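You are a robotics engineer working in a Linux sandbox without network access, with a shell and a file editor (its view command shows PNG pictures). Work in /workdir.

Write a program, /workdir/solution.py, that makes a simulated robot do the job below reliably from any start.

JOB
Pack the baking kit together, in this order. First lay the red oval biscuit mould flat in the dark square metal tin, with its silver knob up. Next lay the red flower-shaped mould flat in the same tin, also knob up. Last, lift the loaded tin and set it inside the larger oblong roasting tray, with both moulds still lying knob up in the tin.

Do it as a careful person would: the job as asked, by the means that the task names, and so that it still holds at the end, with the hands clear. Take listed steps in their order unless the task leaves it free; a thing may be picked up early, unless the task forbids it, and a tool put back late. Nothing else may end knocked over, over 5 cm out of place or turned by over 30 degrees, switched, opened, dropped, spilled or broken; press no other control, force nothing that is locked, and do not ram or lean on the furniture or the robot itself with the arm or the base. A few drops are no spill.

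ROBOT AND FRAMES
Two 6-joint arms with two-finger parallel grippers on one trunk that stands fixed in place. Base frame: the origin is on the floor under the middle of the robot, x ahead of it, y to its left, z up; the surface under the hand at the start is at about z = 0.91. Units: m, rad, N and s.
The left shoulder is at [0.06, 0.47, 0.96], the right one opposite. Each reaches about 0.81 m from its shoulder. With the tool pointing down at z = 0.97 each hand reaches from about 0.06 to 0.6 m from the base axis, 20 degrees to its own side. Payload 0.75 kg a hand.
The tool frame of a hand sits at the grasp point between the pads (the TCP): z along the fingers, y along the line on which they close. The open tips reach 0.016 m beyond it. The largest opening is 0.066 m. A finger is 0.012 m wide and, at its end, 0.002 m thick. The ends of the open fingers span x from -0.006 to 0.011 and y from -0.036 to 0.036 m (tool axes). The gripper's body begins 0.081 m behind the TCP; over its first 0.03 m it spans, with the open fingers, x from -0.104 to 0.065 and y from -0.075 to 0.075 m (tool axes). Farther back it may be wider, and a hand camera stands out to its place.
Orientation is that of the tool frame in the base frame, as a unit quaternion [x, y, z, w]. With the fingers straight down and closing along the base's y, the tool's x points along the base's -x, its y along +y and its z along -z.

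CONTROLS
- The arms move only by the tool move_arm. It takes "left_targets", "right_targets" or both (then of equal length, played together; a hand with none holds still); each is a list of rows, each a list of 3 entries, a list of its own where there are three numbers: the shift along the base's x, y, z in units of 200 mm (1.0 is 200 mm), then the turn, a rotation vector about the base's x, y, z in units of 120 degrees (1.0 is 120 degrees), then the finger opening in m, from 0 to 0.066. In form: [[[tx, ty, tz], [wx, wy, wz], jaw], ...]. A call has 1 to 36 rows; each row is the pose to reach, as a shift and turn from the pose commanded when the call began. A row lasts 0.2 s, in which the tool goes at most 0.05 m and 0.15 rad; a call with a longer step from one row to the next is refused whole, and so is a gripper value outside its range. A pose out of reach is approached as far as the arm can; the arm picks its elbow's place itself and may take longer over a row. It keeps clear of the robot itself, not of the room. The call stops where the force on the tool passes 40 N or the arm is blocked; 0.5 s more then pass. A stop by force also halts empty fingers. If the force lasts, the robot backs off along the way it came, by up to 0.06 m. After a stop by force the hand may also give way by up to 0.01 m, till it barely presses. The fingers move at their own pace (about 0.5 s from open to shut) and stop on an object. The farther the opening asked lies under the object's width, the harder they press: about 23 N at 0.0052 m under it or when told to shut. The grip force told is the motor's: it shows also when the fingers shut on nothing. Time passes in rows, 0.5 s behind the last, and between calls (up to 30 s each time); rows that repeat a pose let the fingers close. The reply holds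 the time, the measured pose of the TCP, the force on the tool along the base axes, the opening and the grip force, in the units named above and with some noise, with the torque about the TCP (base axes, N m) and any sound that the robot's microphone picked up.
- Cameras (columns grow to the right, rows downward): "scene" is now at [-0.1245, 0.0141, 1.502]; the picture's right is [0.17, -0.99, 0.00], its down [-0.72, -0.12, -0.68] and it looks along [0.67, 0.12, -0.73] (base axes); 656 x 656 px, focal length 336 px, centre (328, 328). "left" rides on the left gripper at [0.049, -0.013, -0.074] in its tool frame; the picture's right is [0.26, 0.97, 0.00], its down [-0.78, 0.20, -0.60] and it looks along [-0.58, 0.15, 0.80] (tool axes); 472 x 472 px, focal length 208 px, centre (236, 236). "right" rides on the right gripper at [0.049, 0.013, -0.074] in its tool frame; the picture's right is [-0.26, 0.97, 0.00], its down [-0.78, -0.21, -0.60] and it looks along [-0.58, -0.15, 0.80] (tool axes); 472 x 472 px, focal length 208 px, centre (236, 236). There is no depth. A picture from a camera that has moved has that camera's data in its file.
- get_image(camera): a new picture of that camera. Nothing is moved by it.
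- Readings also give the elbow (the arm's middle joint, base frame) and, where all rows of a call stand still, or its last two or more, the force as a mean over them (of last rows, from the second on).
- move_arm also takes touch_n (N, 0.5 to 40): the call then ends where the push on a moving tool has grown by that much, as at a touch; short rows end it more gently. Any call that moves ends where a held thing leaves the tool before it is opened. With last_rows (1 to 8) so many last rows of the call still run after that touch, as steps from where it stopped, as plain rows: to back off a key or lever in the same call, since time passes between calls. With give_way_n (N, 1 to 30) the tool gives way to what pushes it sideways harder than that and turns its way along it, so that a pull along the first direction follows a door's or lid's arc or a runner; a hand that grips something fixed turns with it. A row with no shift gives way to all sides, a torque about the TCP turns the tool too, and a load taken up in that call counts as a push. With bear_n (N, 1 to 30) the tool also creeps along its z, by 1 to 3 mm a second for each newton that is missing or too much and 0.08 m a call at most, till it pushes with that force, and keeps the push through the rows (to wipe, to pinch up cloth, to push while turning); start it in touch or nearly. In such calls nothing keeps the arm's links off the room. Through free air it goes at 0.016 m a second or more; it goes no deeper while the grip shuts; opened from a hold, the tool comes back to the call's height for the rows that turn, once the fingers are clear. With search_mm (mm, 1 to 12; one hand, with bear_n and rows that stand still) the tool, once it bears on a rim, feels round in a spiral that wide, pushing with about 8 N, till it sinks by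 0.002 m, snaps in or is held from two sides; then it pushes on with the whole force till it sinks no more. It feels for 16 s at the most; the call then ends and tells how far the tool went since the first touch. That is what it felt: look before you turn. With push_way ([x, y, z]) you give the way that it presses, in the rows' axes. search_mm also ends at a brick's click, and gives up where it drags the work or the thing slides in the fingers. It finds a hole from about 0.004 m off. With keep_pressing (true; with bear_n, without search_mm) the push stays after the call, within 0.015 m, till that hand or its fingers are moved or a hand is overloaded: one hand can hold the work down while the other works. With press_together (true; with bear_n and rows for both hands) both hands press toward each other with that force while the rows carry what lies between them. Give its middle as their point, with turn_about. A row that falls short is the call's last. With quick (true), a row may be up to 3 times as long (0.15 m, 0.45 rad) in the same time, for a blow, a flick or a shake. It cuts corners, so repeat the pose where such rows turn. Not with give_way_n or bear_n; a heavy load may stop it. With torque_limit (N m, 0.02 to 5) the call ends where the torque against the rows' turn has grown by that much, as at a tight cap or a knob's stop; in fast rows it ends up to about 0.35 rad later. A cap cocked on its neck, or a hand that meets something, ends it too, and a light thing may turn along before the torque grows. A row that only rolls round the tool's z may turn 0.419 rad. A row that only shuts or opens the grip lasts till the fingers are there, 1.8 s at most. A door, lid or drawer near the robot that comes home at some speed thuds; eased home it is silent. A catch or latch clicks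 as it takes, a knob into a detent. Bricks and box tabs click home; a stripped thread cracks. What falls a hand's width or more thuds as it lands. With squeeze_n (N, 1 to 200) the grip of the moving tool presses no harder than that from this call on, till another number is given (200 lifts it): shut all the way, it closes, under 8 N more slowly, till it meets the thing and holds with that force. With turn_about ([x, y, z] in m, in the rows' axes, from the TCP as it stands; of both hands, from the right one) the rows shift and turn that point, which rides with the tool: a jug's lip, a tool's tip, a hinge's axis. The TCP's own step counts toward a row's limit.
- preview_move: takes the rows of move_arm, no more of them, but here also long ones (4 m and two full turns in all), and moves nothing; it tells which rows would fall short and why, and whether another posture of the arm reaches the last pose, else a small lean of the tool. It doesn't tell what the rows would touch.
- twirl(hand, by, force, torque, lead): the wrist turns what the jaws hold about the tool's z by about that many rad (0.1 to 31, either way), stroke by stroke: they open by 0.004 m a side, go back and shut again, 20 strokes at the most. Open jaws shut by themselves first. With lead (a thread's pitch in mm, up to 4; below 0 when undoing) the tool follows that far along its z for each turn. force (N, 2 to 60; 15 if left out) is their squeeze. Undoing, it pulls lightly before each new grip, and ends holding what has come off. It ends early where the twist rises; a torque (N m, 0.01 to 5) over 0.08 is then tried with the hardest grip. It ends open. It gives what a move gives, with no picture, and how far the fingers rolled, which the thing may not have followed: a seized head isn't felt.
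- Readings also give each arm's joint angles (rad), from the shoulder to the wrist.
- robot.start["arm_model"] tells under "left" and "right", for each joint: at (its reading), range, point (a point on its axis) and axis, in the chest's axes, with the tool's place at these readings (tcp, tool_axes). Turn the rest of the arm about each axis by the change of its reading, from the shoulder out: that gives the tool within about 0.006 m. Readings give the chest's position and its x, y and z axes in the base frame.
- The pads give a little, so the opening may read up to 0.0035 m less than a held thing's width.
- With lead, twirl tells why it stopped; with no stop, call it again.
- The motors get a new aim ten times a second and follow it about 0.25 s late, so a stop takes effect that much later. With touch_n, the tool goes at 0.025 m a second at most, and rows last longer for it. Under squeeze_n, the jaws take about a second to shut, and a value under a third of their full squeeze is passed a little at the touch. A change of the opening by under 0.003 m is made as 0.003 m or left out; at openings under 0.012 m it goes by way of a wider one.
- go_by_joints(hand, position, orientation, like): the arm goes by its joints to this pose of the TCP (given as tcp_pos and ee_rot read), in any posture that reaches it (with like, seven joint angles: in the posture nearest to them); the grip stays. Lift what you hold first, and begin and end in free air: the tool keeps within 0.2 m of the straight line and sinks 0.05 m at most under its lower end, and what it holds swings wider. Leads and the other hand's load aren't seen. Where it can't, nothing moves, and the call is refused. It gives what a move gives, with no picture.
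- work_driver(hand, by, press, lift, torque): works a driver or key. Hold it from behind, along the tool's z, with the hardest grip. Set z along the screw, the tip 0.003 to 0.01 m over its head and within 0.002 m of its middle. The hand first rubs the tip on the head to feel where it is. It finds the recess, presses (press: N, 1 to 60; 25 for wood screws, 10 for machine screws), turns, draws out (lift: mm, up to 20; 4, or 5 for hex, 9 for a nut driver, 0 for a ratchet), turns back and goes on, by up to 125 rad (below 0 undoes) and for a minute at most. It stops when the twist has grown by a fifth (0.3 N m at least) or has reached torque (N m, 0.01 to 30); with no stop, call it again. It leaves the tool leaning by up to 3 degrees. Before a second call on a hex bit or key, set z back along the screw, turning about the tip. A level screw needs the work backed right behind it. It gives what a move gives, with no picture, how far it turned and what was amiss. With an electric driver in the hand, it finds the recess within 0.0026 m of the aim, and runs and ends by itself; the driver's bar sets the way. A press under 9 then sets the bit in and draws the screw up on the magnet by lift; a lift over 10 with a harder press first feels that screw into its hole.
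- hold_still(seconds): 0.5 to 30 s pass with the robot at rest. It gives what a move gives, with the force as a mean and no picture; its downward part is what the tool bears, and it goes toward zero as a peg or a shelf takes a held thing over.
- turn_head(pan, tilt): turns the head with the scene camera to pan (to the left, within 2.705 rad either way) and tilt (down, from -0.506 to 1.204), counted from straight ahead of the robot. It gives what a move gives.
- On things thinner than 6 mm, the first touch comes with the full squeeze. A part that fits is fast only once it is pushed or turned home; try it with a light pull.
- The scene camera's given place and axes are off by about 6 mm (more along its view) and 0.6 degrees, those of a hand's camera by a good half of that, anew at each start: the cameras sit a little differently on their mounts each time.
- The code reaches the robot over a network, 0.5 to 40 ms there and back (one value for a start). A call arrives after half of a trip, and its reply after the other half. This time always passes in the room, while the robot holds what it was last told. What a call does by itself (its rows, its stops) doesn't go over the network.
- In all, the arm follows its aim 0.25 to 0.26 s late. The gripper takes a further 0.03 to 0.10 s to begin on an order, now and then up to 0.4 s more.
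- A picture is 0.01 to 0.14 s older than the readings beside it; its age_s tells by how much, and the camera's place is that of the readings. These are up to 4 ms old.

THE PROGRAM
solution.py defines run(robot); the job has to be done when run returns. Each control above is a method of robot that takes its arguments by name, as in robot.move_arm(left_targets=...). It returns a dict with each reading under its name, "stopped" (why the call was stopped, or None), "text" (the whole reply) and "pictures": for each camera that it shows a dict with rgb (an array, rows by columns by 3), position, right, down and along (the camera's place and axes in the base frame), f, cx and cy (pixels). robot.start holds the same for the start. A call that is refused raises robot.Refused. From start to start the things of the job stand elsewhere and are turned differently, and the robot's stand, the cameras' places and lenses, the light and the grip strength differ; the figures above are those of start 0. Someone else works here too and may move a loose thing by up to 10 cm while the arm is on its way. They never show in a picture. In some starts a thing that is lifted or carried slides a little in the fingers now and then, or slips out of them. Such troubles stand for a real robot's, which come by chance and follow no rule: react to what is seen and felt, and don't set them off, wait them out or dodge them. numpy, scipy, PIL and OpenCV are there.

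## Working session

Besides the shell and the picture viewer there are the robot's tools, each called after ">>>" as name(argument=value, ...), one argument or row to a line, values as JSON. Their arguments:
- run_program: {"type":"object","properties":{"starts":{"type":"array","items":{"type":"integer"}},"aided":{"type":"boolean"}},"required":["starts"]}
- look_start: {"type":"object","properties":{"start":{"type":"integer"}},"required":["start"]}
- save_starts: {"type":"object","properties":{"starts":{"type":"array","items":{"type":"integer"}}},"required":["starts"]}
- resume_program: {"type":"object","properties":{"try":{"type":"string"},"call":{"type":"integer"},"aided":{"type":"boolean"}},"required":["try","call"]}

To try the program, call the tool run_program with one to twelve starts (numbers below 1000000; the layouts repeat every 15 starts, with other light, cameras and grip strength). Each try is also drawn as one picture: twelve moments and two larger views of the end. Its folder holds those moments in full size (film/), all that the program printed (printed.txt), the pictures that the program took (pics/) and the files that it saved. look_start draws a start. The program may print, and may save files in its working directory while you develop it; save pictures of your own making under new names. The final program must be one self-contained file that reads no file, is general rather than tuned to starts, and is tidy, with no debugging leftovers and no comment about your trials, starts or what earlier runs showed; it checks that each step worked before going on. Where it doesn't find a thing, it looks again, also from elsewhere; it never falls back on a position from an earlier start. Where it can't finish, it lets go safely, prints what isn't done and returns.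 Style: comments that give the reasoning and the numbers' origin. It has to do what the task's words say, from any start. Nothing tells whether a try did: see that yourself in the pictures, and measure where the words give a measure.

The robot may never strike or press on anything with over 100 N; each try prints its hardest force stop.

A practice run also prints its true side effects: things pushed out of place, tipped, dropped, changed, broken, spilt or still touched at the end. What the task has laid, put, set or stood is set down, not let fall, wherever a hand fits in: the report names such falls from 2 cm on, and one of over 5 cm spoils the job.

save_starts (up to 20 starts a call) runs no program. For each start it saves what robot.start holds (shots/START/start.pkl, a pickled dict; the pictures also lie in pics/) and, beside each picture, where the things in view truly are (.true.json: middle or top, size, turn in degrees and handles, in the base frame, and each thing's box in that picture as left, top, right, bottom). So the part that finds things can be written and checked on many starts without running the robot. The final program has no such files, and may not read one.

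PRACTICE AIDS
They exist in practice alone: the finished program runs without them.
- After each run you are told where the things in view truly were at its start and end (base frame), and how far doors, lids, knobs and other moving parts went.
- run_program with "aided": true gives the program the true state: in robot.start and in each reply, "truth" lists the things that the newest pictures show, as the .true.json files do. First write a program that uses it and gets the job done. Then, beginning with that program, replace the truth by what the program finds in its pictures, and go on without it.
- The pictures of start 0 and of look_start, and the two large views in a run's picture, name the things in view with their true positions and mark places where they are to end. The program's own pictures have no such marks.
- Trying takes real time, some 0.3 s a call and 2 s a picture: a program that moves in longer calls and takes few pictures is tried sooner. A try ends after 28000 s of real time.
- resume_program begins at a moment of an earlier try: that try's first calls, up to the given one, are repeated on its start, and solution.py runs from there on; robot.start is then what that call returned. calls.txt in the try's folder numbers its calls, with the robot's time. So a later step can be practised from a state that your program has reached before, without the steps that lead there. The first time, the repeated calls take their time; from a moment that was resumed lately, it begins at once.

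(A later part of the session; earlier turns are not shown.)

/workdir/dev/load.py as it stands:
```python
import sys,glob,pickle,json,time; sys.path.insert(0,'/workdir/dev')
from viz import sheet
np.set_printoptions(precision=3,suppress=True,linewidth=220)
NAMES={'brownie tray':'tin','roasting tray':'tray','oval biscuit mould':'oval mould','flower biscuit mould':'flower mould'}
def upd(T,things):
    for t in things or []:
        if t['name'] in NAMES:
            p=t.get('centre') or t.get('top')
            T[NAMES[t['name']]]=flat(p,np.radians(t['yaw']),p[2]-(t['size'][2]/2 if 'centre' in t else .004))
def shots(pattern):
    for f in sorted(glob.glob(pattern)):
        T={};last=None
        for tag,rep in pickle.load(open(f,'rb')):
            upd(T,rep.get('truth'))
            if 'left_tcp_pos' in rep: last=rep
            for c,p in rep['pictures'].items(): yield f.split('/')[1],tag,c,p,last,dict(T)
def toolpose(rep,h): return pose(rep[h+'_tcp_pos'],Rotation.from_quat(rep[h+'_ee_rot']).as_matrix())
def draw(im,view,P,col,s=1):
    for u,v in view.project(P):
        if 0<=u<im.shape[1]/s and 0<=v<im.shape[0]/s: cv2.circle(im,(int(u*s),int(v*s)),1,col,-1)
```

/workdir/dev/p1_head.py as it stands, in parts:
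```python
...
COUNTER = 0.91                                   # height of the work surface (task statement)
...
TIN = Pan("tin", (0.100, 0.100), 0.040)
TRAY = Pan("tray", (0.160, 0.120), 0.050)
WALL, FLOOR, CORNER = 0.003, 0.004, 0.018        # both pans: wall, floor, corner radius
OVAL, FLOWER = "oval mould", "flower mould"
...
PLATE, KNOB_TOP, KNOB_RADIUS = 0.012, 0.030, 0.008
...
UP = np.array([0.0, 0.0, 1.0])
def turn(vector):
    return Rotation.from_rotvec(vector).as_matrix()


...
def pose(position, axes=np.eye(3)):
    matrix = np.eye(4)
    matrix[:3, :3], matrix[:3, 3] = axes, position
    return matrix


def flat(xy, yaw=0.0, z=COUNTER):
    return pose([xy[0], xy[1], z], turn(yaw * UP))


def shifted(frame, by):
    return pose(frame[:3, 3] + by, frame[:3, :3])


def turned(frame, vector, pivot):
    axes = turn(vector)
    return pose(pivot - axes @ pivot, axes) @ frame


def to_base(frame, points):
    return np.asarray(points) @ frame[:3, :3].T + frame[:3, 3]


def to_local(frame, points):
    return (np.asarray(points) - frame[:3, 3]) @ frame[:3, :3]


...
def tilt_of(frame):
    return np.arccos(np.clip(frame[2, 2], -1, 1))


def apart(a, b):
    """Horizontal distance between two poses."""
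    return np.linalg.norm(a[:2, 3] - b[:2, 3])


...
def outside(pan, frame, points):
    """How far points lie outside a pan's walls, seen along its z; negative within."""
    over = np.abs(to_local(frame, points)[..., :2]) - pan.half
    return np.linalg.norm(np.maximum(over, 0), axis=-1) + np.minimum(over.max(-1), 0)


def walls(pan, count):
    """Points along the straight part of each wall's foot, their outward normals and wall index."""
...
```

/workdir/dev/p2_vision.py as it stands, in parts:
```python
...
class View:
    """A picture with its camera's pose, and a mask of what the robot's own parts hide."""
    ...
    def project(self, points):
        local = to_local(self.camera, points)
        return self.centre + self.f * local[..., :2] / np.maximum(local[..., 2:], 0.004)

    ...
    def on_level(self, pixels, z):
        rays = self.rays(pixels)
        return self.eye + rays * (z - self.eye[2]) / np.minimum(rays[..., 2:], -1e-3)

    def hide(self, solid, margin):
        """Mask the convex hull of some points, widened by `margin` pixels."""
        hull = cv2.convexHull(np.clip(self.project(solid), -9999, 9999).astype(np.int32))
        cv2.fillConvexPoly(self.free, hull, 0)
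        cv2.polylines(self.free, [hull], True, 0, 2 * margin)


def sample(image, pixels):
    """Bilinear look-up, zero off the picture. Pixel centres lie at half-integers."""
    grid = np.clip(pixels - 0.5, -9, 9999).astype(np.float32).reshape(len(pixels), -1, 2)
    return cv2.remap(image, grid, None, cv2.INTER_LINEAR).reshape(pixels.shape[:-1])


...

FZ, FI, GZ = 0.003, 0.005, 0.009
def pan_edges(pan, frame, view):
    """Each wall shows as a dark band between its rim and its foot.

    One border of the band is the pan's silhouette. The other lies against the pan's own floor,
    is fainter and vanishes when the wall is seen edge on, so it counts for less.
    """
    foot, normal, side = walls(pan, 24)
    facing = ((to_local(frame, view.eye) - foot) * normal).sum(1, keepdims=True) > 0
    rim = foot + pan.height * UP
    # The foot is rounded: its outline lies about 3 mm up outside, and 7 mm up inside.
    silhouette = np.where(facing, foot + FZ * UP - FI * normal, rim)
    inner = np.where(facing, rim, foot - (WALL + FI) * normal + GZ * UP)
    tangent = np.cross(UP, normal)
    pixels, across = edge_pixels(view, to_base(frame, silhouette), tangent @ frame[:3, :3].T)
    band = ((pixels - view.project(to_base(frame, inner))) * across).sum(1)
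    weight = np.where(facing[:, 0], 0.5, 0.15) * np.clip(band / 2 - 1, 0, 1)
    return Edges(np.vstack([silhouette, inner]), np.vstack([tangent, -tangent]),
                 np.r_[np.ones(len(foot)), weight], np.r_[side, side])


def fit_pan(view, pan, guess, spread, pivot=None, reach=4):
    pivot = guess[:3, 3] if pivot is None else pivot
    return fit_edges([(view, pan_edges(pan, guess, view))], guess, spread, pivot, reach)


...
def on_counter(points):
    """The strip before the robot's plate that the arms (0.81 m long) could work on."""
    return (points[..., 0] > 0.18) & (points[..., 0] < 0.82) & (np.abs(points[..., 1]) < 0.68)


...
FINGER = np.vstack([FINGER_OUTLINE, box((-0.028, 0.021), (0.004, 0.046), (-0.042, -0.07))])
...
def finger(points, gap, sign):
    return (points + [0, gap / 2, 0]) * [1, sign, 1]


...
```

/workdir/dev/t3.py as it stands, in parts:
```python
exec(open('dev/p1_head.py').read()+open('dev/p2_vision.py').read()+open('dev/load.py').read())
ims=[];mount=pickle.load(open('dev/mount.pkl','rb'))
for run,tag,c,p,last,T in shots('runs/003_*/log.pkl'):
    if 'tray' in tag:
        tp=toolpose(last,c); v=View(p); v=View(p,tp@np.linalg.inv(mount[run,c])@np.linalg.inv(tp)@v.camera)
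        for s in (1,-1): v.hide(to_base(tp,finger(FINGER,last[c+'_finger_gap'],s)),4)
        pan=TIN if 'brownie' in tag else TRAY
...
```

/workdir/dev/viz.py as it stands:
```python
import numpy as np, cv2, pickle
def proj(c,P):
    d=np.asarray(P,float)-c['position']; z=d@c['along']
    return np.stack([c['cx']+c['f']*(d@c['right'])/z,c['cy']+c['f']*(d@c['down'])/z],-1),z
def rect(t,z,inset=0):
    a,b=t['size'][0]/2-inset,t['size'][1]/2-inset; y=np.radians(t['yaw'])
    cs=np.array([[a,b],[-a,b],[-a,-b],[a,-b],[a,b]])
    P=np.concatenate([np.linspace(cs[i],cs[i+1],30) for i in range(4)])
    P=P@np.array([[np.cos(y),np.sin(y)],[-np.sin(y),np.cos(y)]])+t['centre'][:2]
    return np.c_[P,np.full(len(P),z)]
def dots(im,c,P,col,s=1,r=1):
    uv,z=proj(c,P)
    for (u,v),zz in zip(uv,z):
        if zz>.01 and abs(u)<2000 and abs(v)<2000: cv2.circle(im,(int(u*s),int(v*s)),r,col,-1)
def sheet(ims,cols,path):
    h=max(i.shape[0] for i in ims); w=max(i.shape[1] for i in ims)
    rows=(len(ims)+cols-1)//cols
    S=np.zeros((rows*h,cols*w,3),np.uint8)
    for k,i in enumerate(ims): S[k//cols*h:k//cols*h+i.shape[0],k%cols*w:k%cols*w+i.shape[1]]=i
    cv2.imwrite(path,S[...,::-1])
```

View /tmp/a.png

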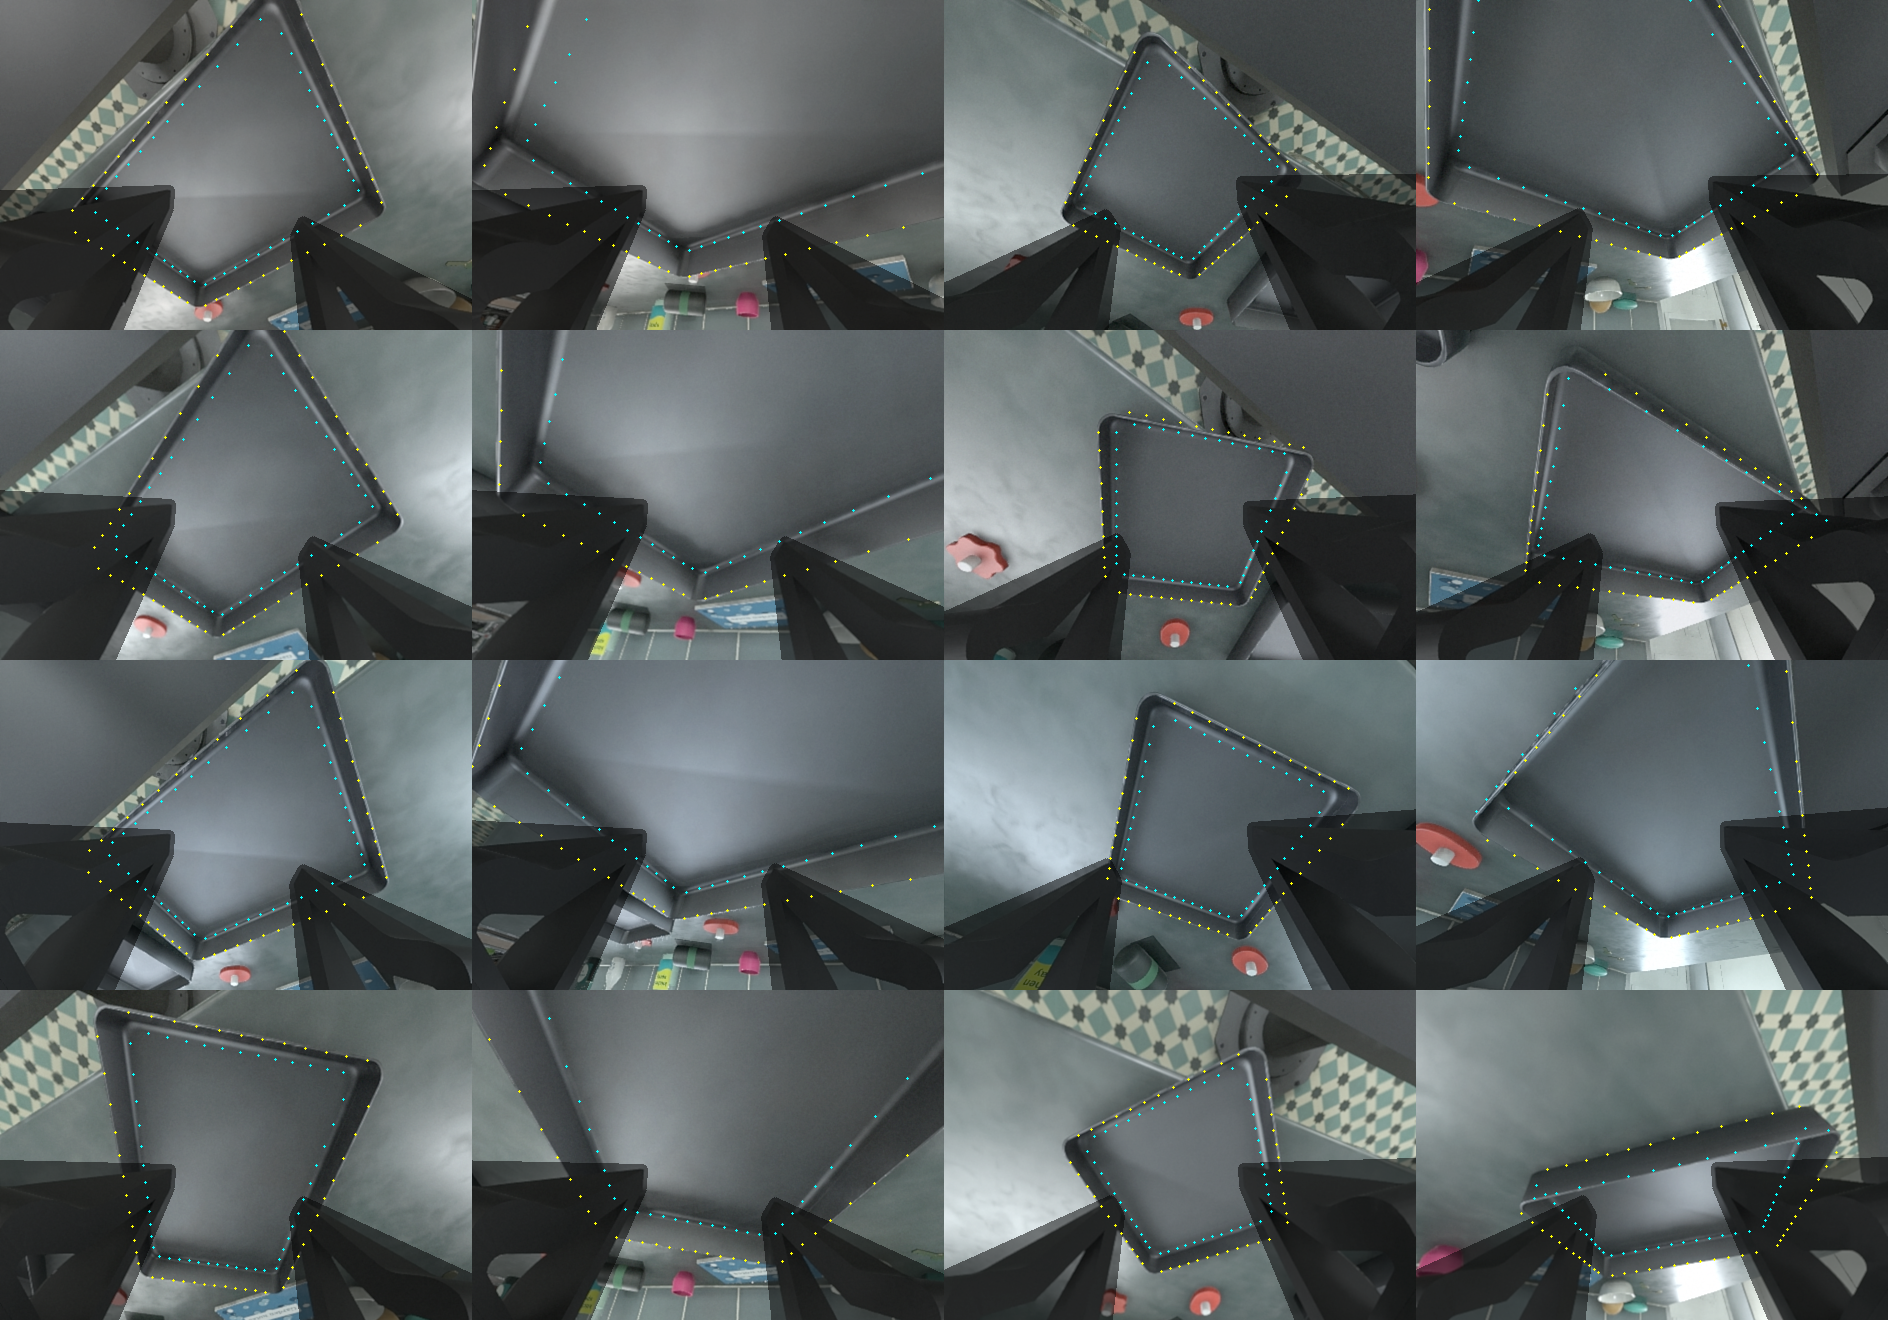

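```bash
cd /workdir; python3 - <<'E'
s=open('dev/p2_vision.py').read()
s=s.replace("foot - (WALL + FI) * normal + GZ * UP","foot - GI * normal + GZ * UP").replace("rim = foot + pan.height * UP","rim = foot + pan.height * UP - RI * normal")
s=s.replace("FZ, FI, GZ = 0.003, 0.005, 0.009","FZ, FI, GZ, GI, RI = 0.003, 0.005, 0.009, 0.005, 0.0015")
open('dev/p2_vision.py','w').write(s)
E
cat > dev/t4.py <<'E'
exec(open('dev/p1_head.py').read()+open('dev/p2_vision.py').read()+open('dev/load.py').read())
mount=pickle.load(open('dev/mount.pkl','rb')); D=[]
for run,tag,c,p,last,T in shots('runs/003_*/log.pkl'):
    if 'tray' in tag:
        tp=toolpose(last,c); v=View(p); v=View(p,tp@np.linalg.inv(mount[run,c])@np.linalg.inv(tp)@v.camera)
        for s in (1,-1): v.hide(to_base(tp,finger(FINGER,last[c+'_finger_gap'],s)),4)
        pan=TIN if 'brownie' in tag else TRAY
        f=fit_pan(v,pan,T[pan.name],[.008,.008,.006,.04,.04,.04],tp[:3,3],10)
        if np.all(f.support>.4): D.append((v,pan,f.pose,c))
    elif c=='scene' and tag!='start' and last['time_s']<20:
        v=View(p)
        for pan in (TIN,TRAY):
            f=fit_pan(v,pan,T[pan.name],[.012,.012,.012,.02,.02,.03]); D.append((v,pan,f.pose,c))
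            print(run,pan.name,np.round((f.pose[:3,3]-T[pan.name][:3,3])*1e3,1),np.round(np.degrees(f.pose[:2,2]),1),f.support)
# profile across each wall, as function of offset (mm, perpendicular to the ray in the cross-section) from rim corner and foot corner
rows={'hand':[],'scene':[]}
for v,pan,F,c in D:
    foot,n,side=walls(pan,24); e=to_local(F,v.eye); lg=np.log(v.rgb[...,1]+8)
    for k in range(4):
        m=side==k; out=[]
        for z in (pan.height,0):
            P=foot[m]+z*UP; a=np.arctan2(-(e-P[0])@n[m][0],e[2]-z)  # >0: eye inside
            w=np.cos(a)*n[m][0]+np.sin(a)*UP
            Q=v.project(to_base(F,P[:,None]+np.linspace(-.015,.015,301)[:,None]*w))
            ok=sample(v.free,Q).min(1)>.99
            out.append(np.exp(np.median(sample(lg,Q)[ok],0)) if ok.sum()>4 else np.zeros(301))
        rows['scene' if c=='scene' else 'hand'].append((a,np.concatenate(out)))
ims=[]
for k,r in rows.items():
    r.sort(key=lambda x:x[0]); im=np.clip(np.array([x[1] for x in r])*1.6,0,255).astype(np.uint8); im=np.repeat(np.repeat(im,10,0)[...,None],3,2).copy()
    for x in range(0,602,50): im[::4,x+(x>300)]=(255,255,0) if x in(150,450) else (0,120,255)
    for i in range(0,len(r),4): cv2.putText(im,str(int(np.degrees(r[i][0]))),(2,i*10+10),0,.4,(255,60,60))
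    ims.append(im)
sheet(ims,2,'/tmp/a.png')
E
python3 dev/t4.py
```

```text
003_start1 tin [-3.7 -0.9 25.2] [-0.3  0.2] [0.996 0.99  0.91  0.327]
003_start1 tray [ 4.9 -7.5  8.3] [-0.8 -0. ] [0.984 0.86  0.95  0.307]
003_start11 tin [ 4.8 -1.5 -0.9] [0.1 0.3] [0.967 0.989 0.999 0.964]
003_start11 tray [  8.1  -3.1 -12.5] [-0.7 -0.1] [0.984 0.873 0.878 0.681]
003_start13 tin [-7.1  3.8  6.4] [-0.  -0.1] [0.992 0.988 0.886 0.933]
003_start13 tray [-3.8 -2.   4.8] [-0.6 -0.2] [0.892 0.93  0.932 0.706]
003_start2 tin [-0.4  6.3  6.9] [ 0.1 -0. ] [0.958 0.988 0.994 0.994]
003_start2 tray [-5.8  3.7  5.1] [-0.5 -0. ] [0.86  0.951 0.772 0.96 ]
003_start3 tin [-10.8  -5.3  -2.3] [0.3 0.2] [0.996 0.99  0.679 0.95 ]
003_start3 tray [ -1.5 -11.9 -14.4] [-1.1 -0.2] [0.925 0.979 0.831 0.966]
003_start5 tin [-3.2  9.6  9.3] [-0.1 -0. ] [0.989 0.997 0.947 0.989]
003_start5 tray [-2.6  9.8  9.7] [-0.7 -0.5] [ 0.978 -0.005  0.984  0.798]
003_start8 tin [-1.1 13.9  9.6] [-0.1 -0.1] [0.978 0.985 0.998 0.94 ]
003_start8 tray [ 1.6 11.3  5.7] [-0.8 -0.3] [0.974 0.965 0.162 0.951]
003_start9 tin [-11.7   4.2  -4. ] [0.4 0. ] [1.    0.993 0.997 0.549]
003_start9 tray [-4.5  0.2 -8.5] [-0.5  0.2] [0.823 0.658 0.991 0.803]
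```

View /tmp/a.png

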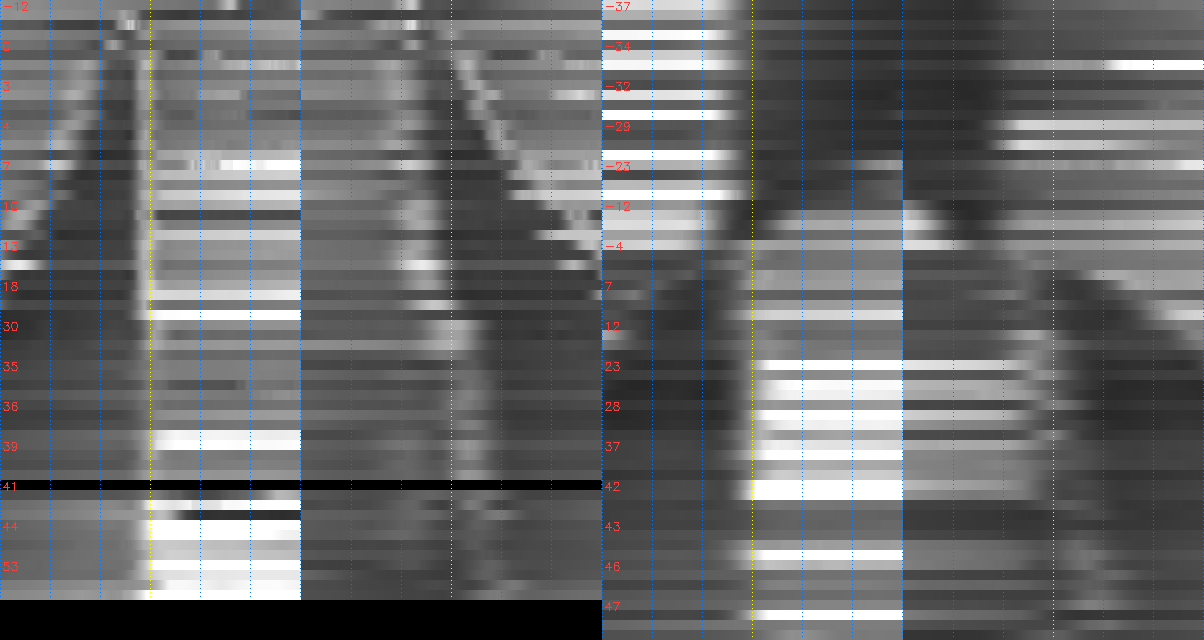

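```bash
cd /workdir; python3 - <<'E'
s=open('dev/p2_vision.py').read()
s=s.replace("FZ, FI, GZ, GI, RI = 0.003, 0.005, 0.009, 0.005, 0.0015\n","")
a=s.index("    rim = foot + pan.height * UP - RI"); b=s.index("    tangent = np.cross(UP, normal)")
s=s[:a]+"""    # Measured in close pictures: the rim's light line begins 1.2 mm in; the rounded foot shows
    # 3 mm in and up from outside, and 4 mm in and 11 mm up from inside.
    rim = foot + pan.height * UP - 0.0012 * normal
    silhouette = np.where(facing, foot + 0.003 * (UP - normal), rim)
    inner = np.where(facing, rim, foot + 0.011 * UP - 0.004 * normal)
"""+s[b:]
open('dev/p2_vision.py','w').write(s)
E
cat > dev/p3_mould.py <<'E'
# ---------------------------------------------------------------------------------------------
# Finding the moulds
# ---------------------------------------------------------------------------------------------
# misfit: typical distance of the seen border from the fitted one, for each kind of mould.
Mould = namedtuple("Mould", "pose misfit knob_up")


def red_patches(view):
    """The borders (outer and round holes) of all plain red patches, and a map of redness."""
    rgb = view.rgb * view.rgb[..., 1].mean() / view.rgb.mean((0, 1))      # undo the colour cast
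    redness = cv2.GaussianBlur(rgb[..., 0] - rgb[..., 1], (0, 0), 0.6)
    count, labels, stats, _ = cv2.connectedComponentsWithStats(
        (redness > 22 + 0.12 * rgb[..., 1]).astype(np.uint8))
    borders = []
    for k in range(1, count):
        if stats[k, cv2.CC_STAT_AREA] < 20:
            continue
        patch = labels == k
        red, green, blue = np.median(rgb[patch], 0)
        if abs(blue - green) > 0.28 * (red - green):                      # pink or orange
            continue
        # The border runs at half the patch's redness; it is traced on a threefold enlargement.
        near = cv2.dilate(patch.astype(np.uint8), np.ones((7, 7), np.uint8))
        left, top, width, height = cv2.boundingRect(near)
        large = cv2.resize((redness * near)[top:top + height, left:left + width], None, fx=3, fy=3)
        lines, _ = cv2.findContours((large > 0.45 * (red - green)).astype(np.uint8),
                                    cv2.RETR_LIST, cv2.CHAIN_APPROX_NONE)
        if lines:
            borders.append((np.vstack(lines)[:, 0] + 0.5) / 3 + [left, top])
    return borders, redness


def border_misses(kind, frame, eye, rays):
    """By how much sight rays miss the border of the red: the plate's outline less the knob's."""
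    start, ways = to_local(frame, eye), rays @ frame[:3, :3]
    slant = ways[:, :2] / np.minimum(ways[:, 2:], -0.05)

    def crossings(low, high):
        return start[:2] + (np.linspace(low, high, 9)[:, None, None] - start[2]) * slant

    x, y = np.moveaxis(crossings(0.001, PLATE), -1, 0)
    angle = np.arctan2(y, x)
    if kind == OVAL:                             # an ellipse of 70 x 50 mm
        radius = 1 / np.hypot(np.cos(angle) / 0.035, np.sin(angle) / 0.025)
    else:                                        # six petals, 68 mm from tip to tip
        radius = 0.030 + 0.004 * np.cos(6 * angle)
    knob = np.linalg.norm(crossings(PLATE, KNOB_TOP - 0.001), axis=-1).min(0) - KNOB_RADIUS
    return np.maximum((np.hypot(x, y) - radius).min(0), -knob)


def fit_mould(view, border, guess, spread):
    """Fit both kinds of mould to a border. Gives the better pose and the misfit of each kind."""
    rays = view.rays(border[::max(1, len(border) // 90)])
    grain = max(0.0005, 0.5 * np.linalg.norm(guess[:3, 3] - view.eye) / view.f)   # half a pixel

    def placed(x):
        return pose(guess[:3, 3] + x[:3], turn([x[3], x[4], 0]) @ guess[:3, :3] @ turn(x[5] * UP))

    def residuals(x, kind):
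        misses = border_misses(kind, placed(x), view.eye, rays) / grain
        return np.r_[0.5 * np.sign(misses) * np.sqrt(np.log1p(misses ** 2)), x[2:5] / spread]

    misfit, poses = {}, {}
    for kind, yaws in ((OVAL, (0, 1.05, 2.1)), (FLOWER, (0, 0.35, 0.7))):
        best = min((least_squares(residuals, [0, 0, 0, 0, 0, yaw], args=(kind,), max_nfev=30,
                                  x_scale=[0.005] * 3 + [0.1] * 3, ftol=1e-3) for yaw in yaws),
                   key=lambda result: result.cost)
        poses[kind] = placed(best.x)
        misses = np.abs(border_misses(kind, poses[kind], view.eye, rays))
        misfit[kind] = np.minimum(misses, 0.005).mean()
    return poses[min(misfit, key=misfit.get)], misfit


def find_moulds(view, pans, spread, level=np.eye(3), near=None):
    """All red patches on the counter that have a mould's size (within 15 cm of `near`).

    `pans` lists (pan, pose) whose walls may hide a part of them. `level` is the orientation
    that a level thing has in this view; `spread` is the doubt in its height and its two tilts.
    """
    borders, redness = red_patches(view)
    inside_picture = cv2.erode(view.free, np.ones((5, 5)), borderValue=0)
    moulds = []
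    for border in borders:
        ground = view.on_level(border, COUNTER + PLATE)
        middle = (ground.min(0) + ground.max(0)) / 2
        if not (on_counter(middle) and 0.03 < np.ptp(ground, axis=0).max() < 0.13):
            continue
        if near is not None and np.linalg.norm(middle[:2] - near[:2, 3]) > 0.15:
            continue
        own = sample(inside_picture, border) > 0.99
        for pan, frame in pans:                  # a border along a rim is the rim's, not its own
            rim = view.on_level(border, frame[2, 3] + pan.height)
            own &= np.abs(outside(pan, frame, rim)) > 0.005
        if own.mean() < 0.4:
            continue
        frame, misfit = fit_mould(view, border[own], pose(middle - PLATE * UP, level), spread)
        # The knob stands before the red plate and is not red itself.
        knob = view.project(to_base(frame, [[0, 0, KNOB_TOP - 0.006]]))
        knob_up = sample(redness, knob)[0] < np.median(sample(redness, border))
        moulds.append(Mould(frame, misfit, knob_up))
    return moulds


E
cat > dev/t5.py <<'E'
exec(open('dev/p1_head.py').read()+open('dev/p2_vision.py').read()+open('dev/p3_mould.py').read()+open('dev/load.py').read())
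mount=pickle.load(open('dev/mount.pkl','rb'))
def rep(ms,T):
    o=[]
    for m in ms:
        k=min((OVAL,FLOWER),key=lambda k:apart(T[k],m.pose))
        o.append(f"{k[:4]} {np.round((m.pose[:3,3]-T[k][:3,3])*1e3).astype(int)} t{np.degrees(tilt_of(m.pose)):.0f} o{m.misfit[OVAL]*1e3:.2f} f{m.misfit[FLOWER]*1e3:.2f} {int(m.knob_up)}{'' if min(m.misfit,key=m.misfit.get)==k else ' WRONG'}")
    return ' | '.join(sorted(o))
for run,tag,c,p,last,T in shots('runs/003_*/log.pkl'):
    t=time.time()
    if 'mould' in tag:
        tp=toolpose(last,c); v=View(p); v=View(p,tp@np.linalg.inv(mount[run,c])@np.linalg.inv(tp)@v.camera)
        for s in (1,-1): v.hide(to_base(tp,finger(FINGER,last[c+'_finger_gap'],s)),4)
        print(run,tag[4:14],rep(find_moulds(v,[],[.008,.05,.05],near=T[OVAL if 'oval' in tag else FLOWER]),T),round(time.time()-t,1))
    elif c=='scene' and last['time_s']<20 and tag!='start':
        print(run,'scene',rep(find_moulds(View(p),[],[.005,.02,.02]),T),round(time.time()-t,1))
E
python3 dev/t5.py
```

```text
003_start1 scene flow [ 40 -29  -3] t1 o2.34 f1.65 1 | oval [ 25 -11   3] t1 o0.86 f2.19 1 0.3
003_start1 right flow flow [ 2 -2 -9] t4 o1.85 f0.40 1 0.1
003_start1 right oval oval [ 1 -4 -5] t3 o0.38 f1.93 1 0.1
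003_start11 scene flow [21 -7 -4] t1 o2.13 f2.06 1 | oval [11 -3 -4] t1 o1.02 f2.25 1 0.3
003_start11 right flow flow [-8 -2 -2] t2 o1.76 f0.58 1 0.1
003_start11 right oval oval [-1  2  3] t2 o0.45 f2.20 1 0.1
003_start13 scene flow [15 -2 -2] t0 o2.43 f2.65 1 WRONG | oval [6 1 0] t1 o1.07 f2.28 1 0.4
003_start13 right flow flow [1 6 3] t7 o1.93 f0.39 1 0.2
003_start13 right oval oval [1 3 7] t7 o0.63 f2.42 1 0.1
003_start2 scene flow [21  3 -4] t1 o2.11 f1.68 1 | oval [9 7 1] t1 o1.13 f2.67 1 0.2
003_start2 right flow flow [7 3 2] t0 o2.06 f0.41 1 0.1
003_start2 right oval oval [-1  5  7] t1 o0.38 f1.96 1 0.1
003_start3 scene flow [ -8 -12   1] t1 o2.07 f2.44 1 WRONG | oval [ -9 -11  -2] t1 o1.52 f2.92 1 0.3
003_start3 right flow flow [10  6 -1] t2 o1.81 f1.15 1 | oval [9 8 8] t3 o1.48 f1.66 1 0.2
003_start3 right oval flow [ 7  5 -7] t4 o1.55 f1.16 1 | oval [3 5 5] t2 o0.84 f1.85 1 0.3
003_start5 scene flow [16  3 -3] t1 o2.10 f1.53 1 | oval [11  7  1] t0 o0.84 f2.28 1 0.2
003_start5 right flow flow [ 3  3 -1] t2 o1.84 f0.34 1 | oval [2 0 6] t2 o0.18 f2.32 1 0.2
003_start5 right oval flow [-1  0 -3] t2 o1.56 f0.35 1 | oval [-1  1  2] t1 o0.43 f1.93 1 0.2
003_start8 scene flow [22  3 -2] t0 o2.17 f1.82 1 | oval [14 10  2] t0 o0.94 f2.26 1 0.2
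003_start9 scene flow [-10   0  -1] t1 o1.99 f2.11 1 WRONG | oval [-10  -1  -5] t1 o1.06 f2.06 1 0.3
003_start9 right flow flow [ 3  2 -4] t4 o1.84 f1.06 1 0.1
003_start9 right oval flow [-36  42  23] t5 o0.40 f0.49 1 WRONG | oval [-2 -1  0] t4 o0.34 f1.84 1 0.2
```

```bash
cd /workdir; cat > dev/t6.py <<'E'
exec(open('dev/p1_head.py').read()+open('dev/p2_vision.py').read()+open('dev/p3_mould.py').read()+open('dev/load.py').read())
ims=[]
for run,tag,c,p,last,T in shots('runs/003_*/log.pkl'):
    if (c=='scene' and last['time_s']<20 and tag!='start' and run[9:] in('13','3','9','11')) or ('mould' in tag and run[9:] in ('3','9')):
        v=View(p); B,red=red_patches(v)
        for k in (OVAL,FLOWER):
            if c!='scene' and k[:4] not in tag: continue
            u=v.project(T[k][:3,3]+[0,0,.01]).astype(int); r=20 if c=='scene' else 80; s=160//r
            im=cv2.resize(np.pad(p['rgb'],((99,99),(99,99),(0,0)))[u[1]-r+99:u[1]+r+99,u[0]-r+99:u[0]+r+99],None,fx=s,fy=s,interpolation=cv2.INTER_NEAREST)
            for b in B:
                for q in (b[::2]-u+r)*s: cv2.circle(im,(int(q[0]),int(q[1])),0,(255,255,0),-1)
            ims.append(im)
sheet(ims,4,'/tmp/a.png')
E
python3 dev/t6.py
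```

```text
(no output)
```

View /tmp/a.png

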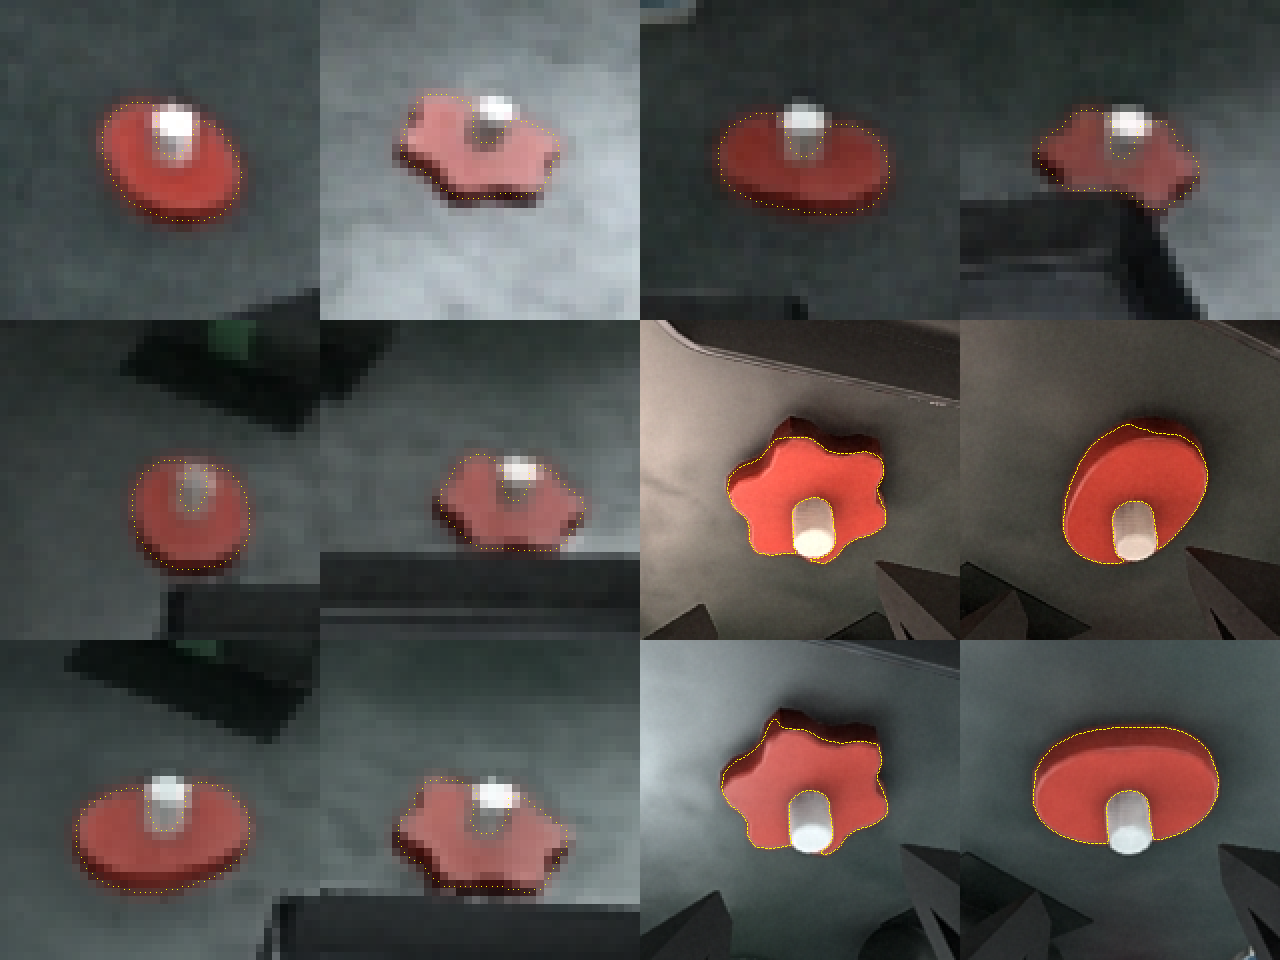

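```bash
cd /workdir; python3 - <<'E'
s=open('dev/p3_mould.py').read()
s=s.replace("""    redness = cv2.GaussianBlur(rgb[..., 0] - rgb[..., 1], (0, 0), 0.6)
    count, labels, stats, _ = cv2.connectedComponentsWithStats(
        (redness > 22 + 0.12 * rgb[..., 1]).astype(np.uint8))
""","""    # As a ratio, red is much the same in the plate's shade (0.6) and in its glare (0.3 to 0.4).
    redness = cv2.GaussianBlur(np.log((rgb[..., 0] + 20) / (rgb[..., 1] + 20)), (0, 0), 0.5)
    count, labels, stats, _ = cv2.connectedComponentsWithStats((redness > 0.18).astype(np.uint8))
""").replace("(large > 0.45 * (red - green))","(large > 0.5 * np.median(redness[patch]))")
open('dev/p3_mould.py','w').write(s)
E
python3 dev/t5.py
```

```text
003_start1 scene flow [ 34 -25  -1] t0 o2.40 f1.25 1 | oval [15 -9 10] t2 o1.23 f2.27 1 0.3
003_start1 right flow flow [ 0 -1 -8] t2 o1.96 f0.50 1 0.1
003_start1 right oval oval [ 1 -5 -5] t3 o0.41 f2.01 1 0.1
003_start11 scene flow [18 -5 -6] t1 o2.33 f1.48 1 | oval [ 0 -1  4] t1 o1.01 f2.26 1 0.2
003_start11 right flow flow [-12  -2   0] t1 o1.71 f0.62 1 0.1
003_start11 right oval oval [-3  1  5] t2 o0.46 f2.28 1 0.1
003_start13 scene flow [14 -3 -4] t0 o2.23 f2.26 1 WRONG | oval [-5  1  8] t1 o1.00 f2.21 1 0.3
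003_start13 right flow flow [-1  6  4] t7 o1.88 f0.45 1 0.1
003_start13 right oval oval [-2  0 10] t6 o0.58 f2.33 1 0.1
003_start2 scene flow [16  6 -1] t0 o2.26 f1.32 1 | oval [5 8 4] t1 o0.82 f2.42 1 0.2
003_start2 right flow flow [5 3 3] t2 o2.05 f0.48 1 0.1
003_start2 right oval oval [-3  4  9] t1 o0.37 f1.99 1 0.1
003_start3 scene flow [-12  -9   2] t1 o2.11 f2.13 1 WRONG | oval [-16  -9   1] t1 o1.11 f2.63 1 0.3
003_start3 right flow flow [7 5 1] t3 o1.91 f0.42 1 | oval [7 7 9] t5 o0.42 f2.24 1 0.2
003_start3 right oval flow [ 3  6 -4] t5 o1.61 f0.52 1 | oval [2 4 7] t2 o0.44 f2.05 1 0.2
003_start5 scene flow [13  5 -1] t0 o2.12 f1.05 1 | oval [6 8 6] t1 o0.89 f2.19 1 0.2
003_start5 right flow flow [2 2 0] t1 o1.77 f0.44 1 | oval [ 0 -5  9] t3 o0.24 f2.36 1 0.2
003_start5 right oval flow [-2  1 -2] t2 o1.55 f0.45 1 | oval [-3  0  4] t3 o0.40 f1.96 1 0.2
003_start8 scene flow [17  7 -2] t0 o2.12 f1.46 1 | oval [10 11  4] t1 o0.86 f2.15 1 0.2
003_start9 scene flow [-9  0 -6] t1 o2.07 f1.73 1 | oval [-16   1   0] t0 o0.81 f1.92 1 0.2
003_start9 right flow flow [ 0  1 -1] t5 o1.97 f0.38 1 0.1
003_start9 right oval flow [-32  40  18] t5 o0.50 f0.53 0 WRONG | oval [-2 -1  1] t4 o0.40 f1.81 1 0.2
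```

```bash
cd /workdir; cat > dev/t7.py <<'E'
exec(open('dev/p1_head.py').read()+open('dev/p2_vision.py').read()+open('dev/p3_mould.py').read()+open('dev/load.py').read())
mount=pickle.load(open('dev/mount.pkl','rb')); D={OVAL:[],FLOWER:[]}
for run,tag,c,p,last,T in shots('runs/003_*/log.pkl'):
    if 'mould' in tag:
        tp=toolpose(last,c); v=View(p); v=View(p,tp@np.linalg.inv(mount[run,c])@np.linalg.inv(tp)@v.camera)
        k=OVAL if 'oval' in tag else FLOWER
        B,_=red_patches(v); b=min(B,key=lambda b:np.linalg.norm(b.mean(0)-v.project(T[k][:3,3])))
        F,m=fit_mould(v,b,flat(v.on_level(b,.922).mean(0)),np.array([.008,.05,.05])); D[k].append((v,v.rays(b[::6]),F,T[k]))
ims=[]
for k,d in D.items():
    def miss(g,F,v,rays):
        s,w=to_local(F,v.eye),rays@F[:3,:3]; sl=w[:,:2]/w[:,2:]
        cr=lambda a,b:s[:2]+(np.linspace(a,b,9)[:,None,None]-s[2])*sl
        x,y=np.moveaxis(cr(.001,g[0]),-1,0); a=np.arctan2(y,x)
        R=1/np.hypot(np.cos(a)/g[3],np.sin(a)/g[4]) if k==OVAL else g[3]+g[4]*np.cos(6*a)+g[5]*np.cos(12*a)
        return np.maximum((np.hypot(x,y)-R).min(0),g[2]-np.linalg.norm(cr(g[0],g[1]),axis=-1).min(0))
    def res(x):
        r=[];Z=[]
        for (v,rays,F,T),o in zip(d,x[6:].reshape(-1,6)):
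            G=shifted(turned(F,o[3:],F[:3,3]),o[:3]); r+=[miss(x,G,v,rays),o[3:]*.005]; Z.append(G[2,3]-.91)
        res.Z=np.array(Z)
        return np.r_[np.concatenate(r),np.mean(Z)*20,x[5]*.01]
    r=least_squares(res,np.r_[.012,.029,.008,([.035,.025] if k==OVAL else [.03,.004]),0,np.zeros(6*len(d))],x_scale=.01)
    print(k,r.x[:6]*1e3,np.abs(r.fun).mean()*1e3,res.Z*1e3)
E
python3 dev/t7.py
```

```text
oval mould [13.931 30.651  8.286 35.306 25.376 -0.   ] 0.4046935050306173 [-7.977 -0.619  7.742  3.029  1.338 -0.961 -2.522]
flower mould [12.85  30.147  7.866 29.868  3.427  0.173] 0.3521300417022736 [-6.957  0.915  3.807  3.862  0.485 -0.111 -1.973]
```

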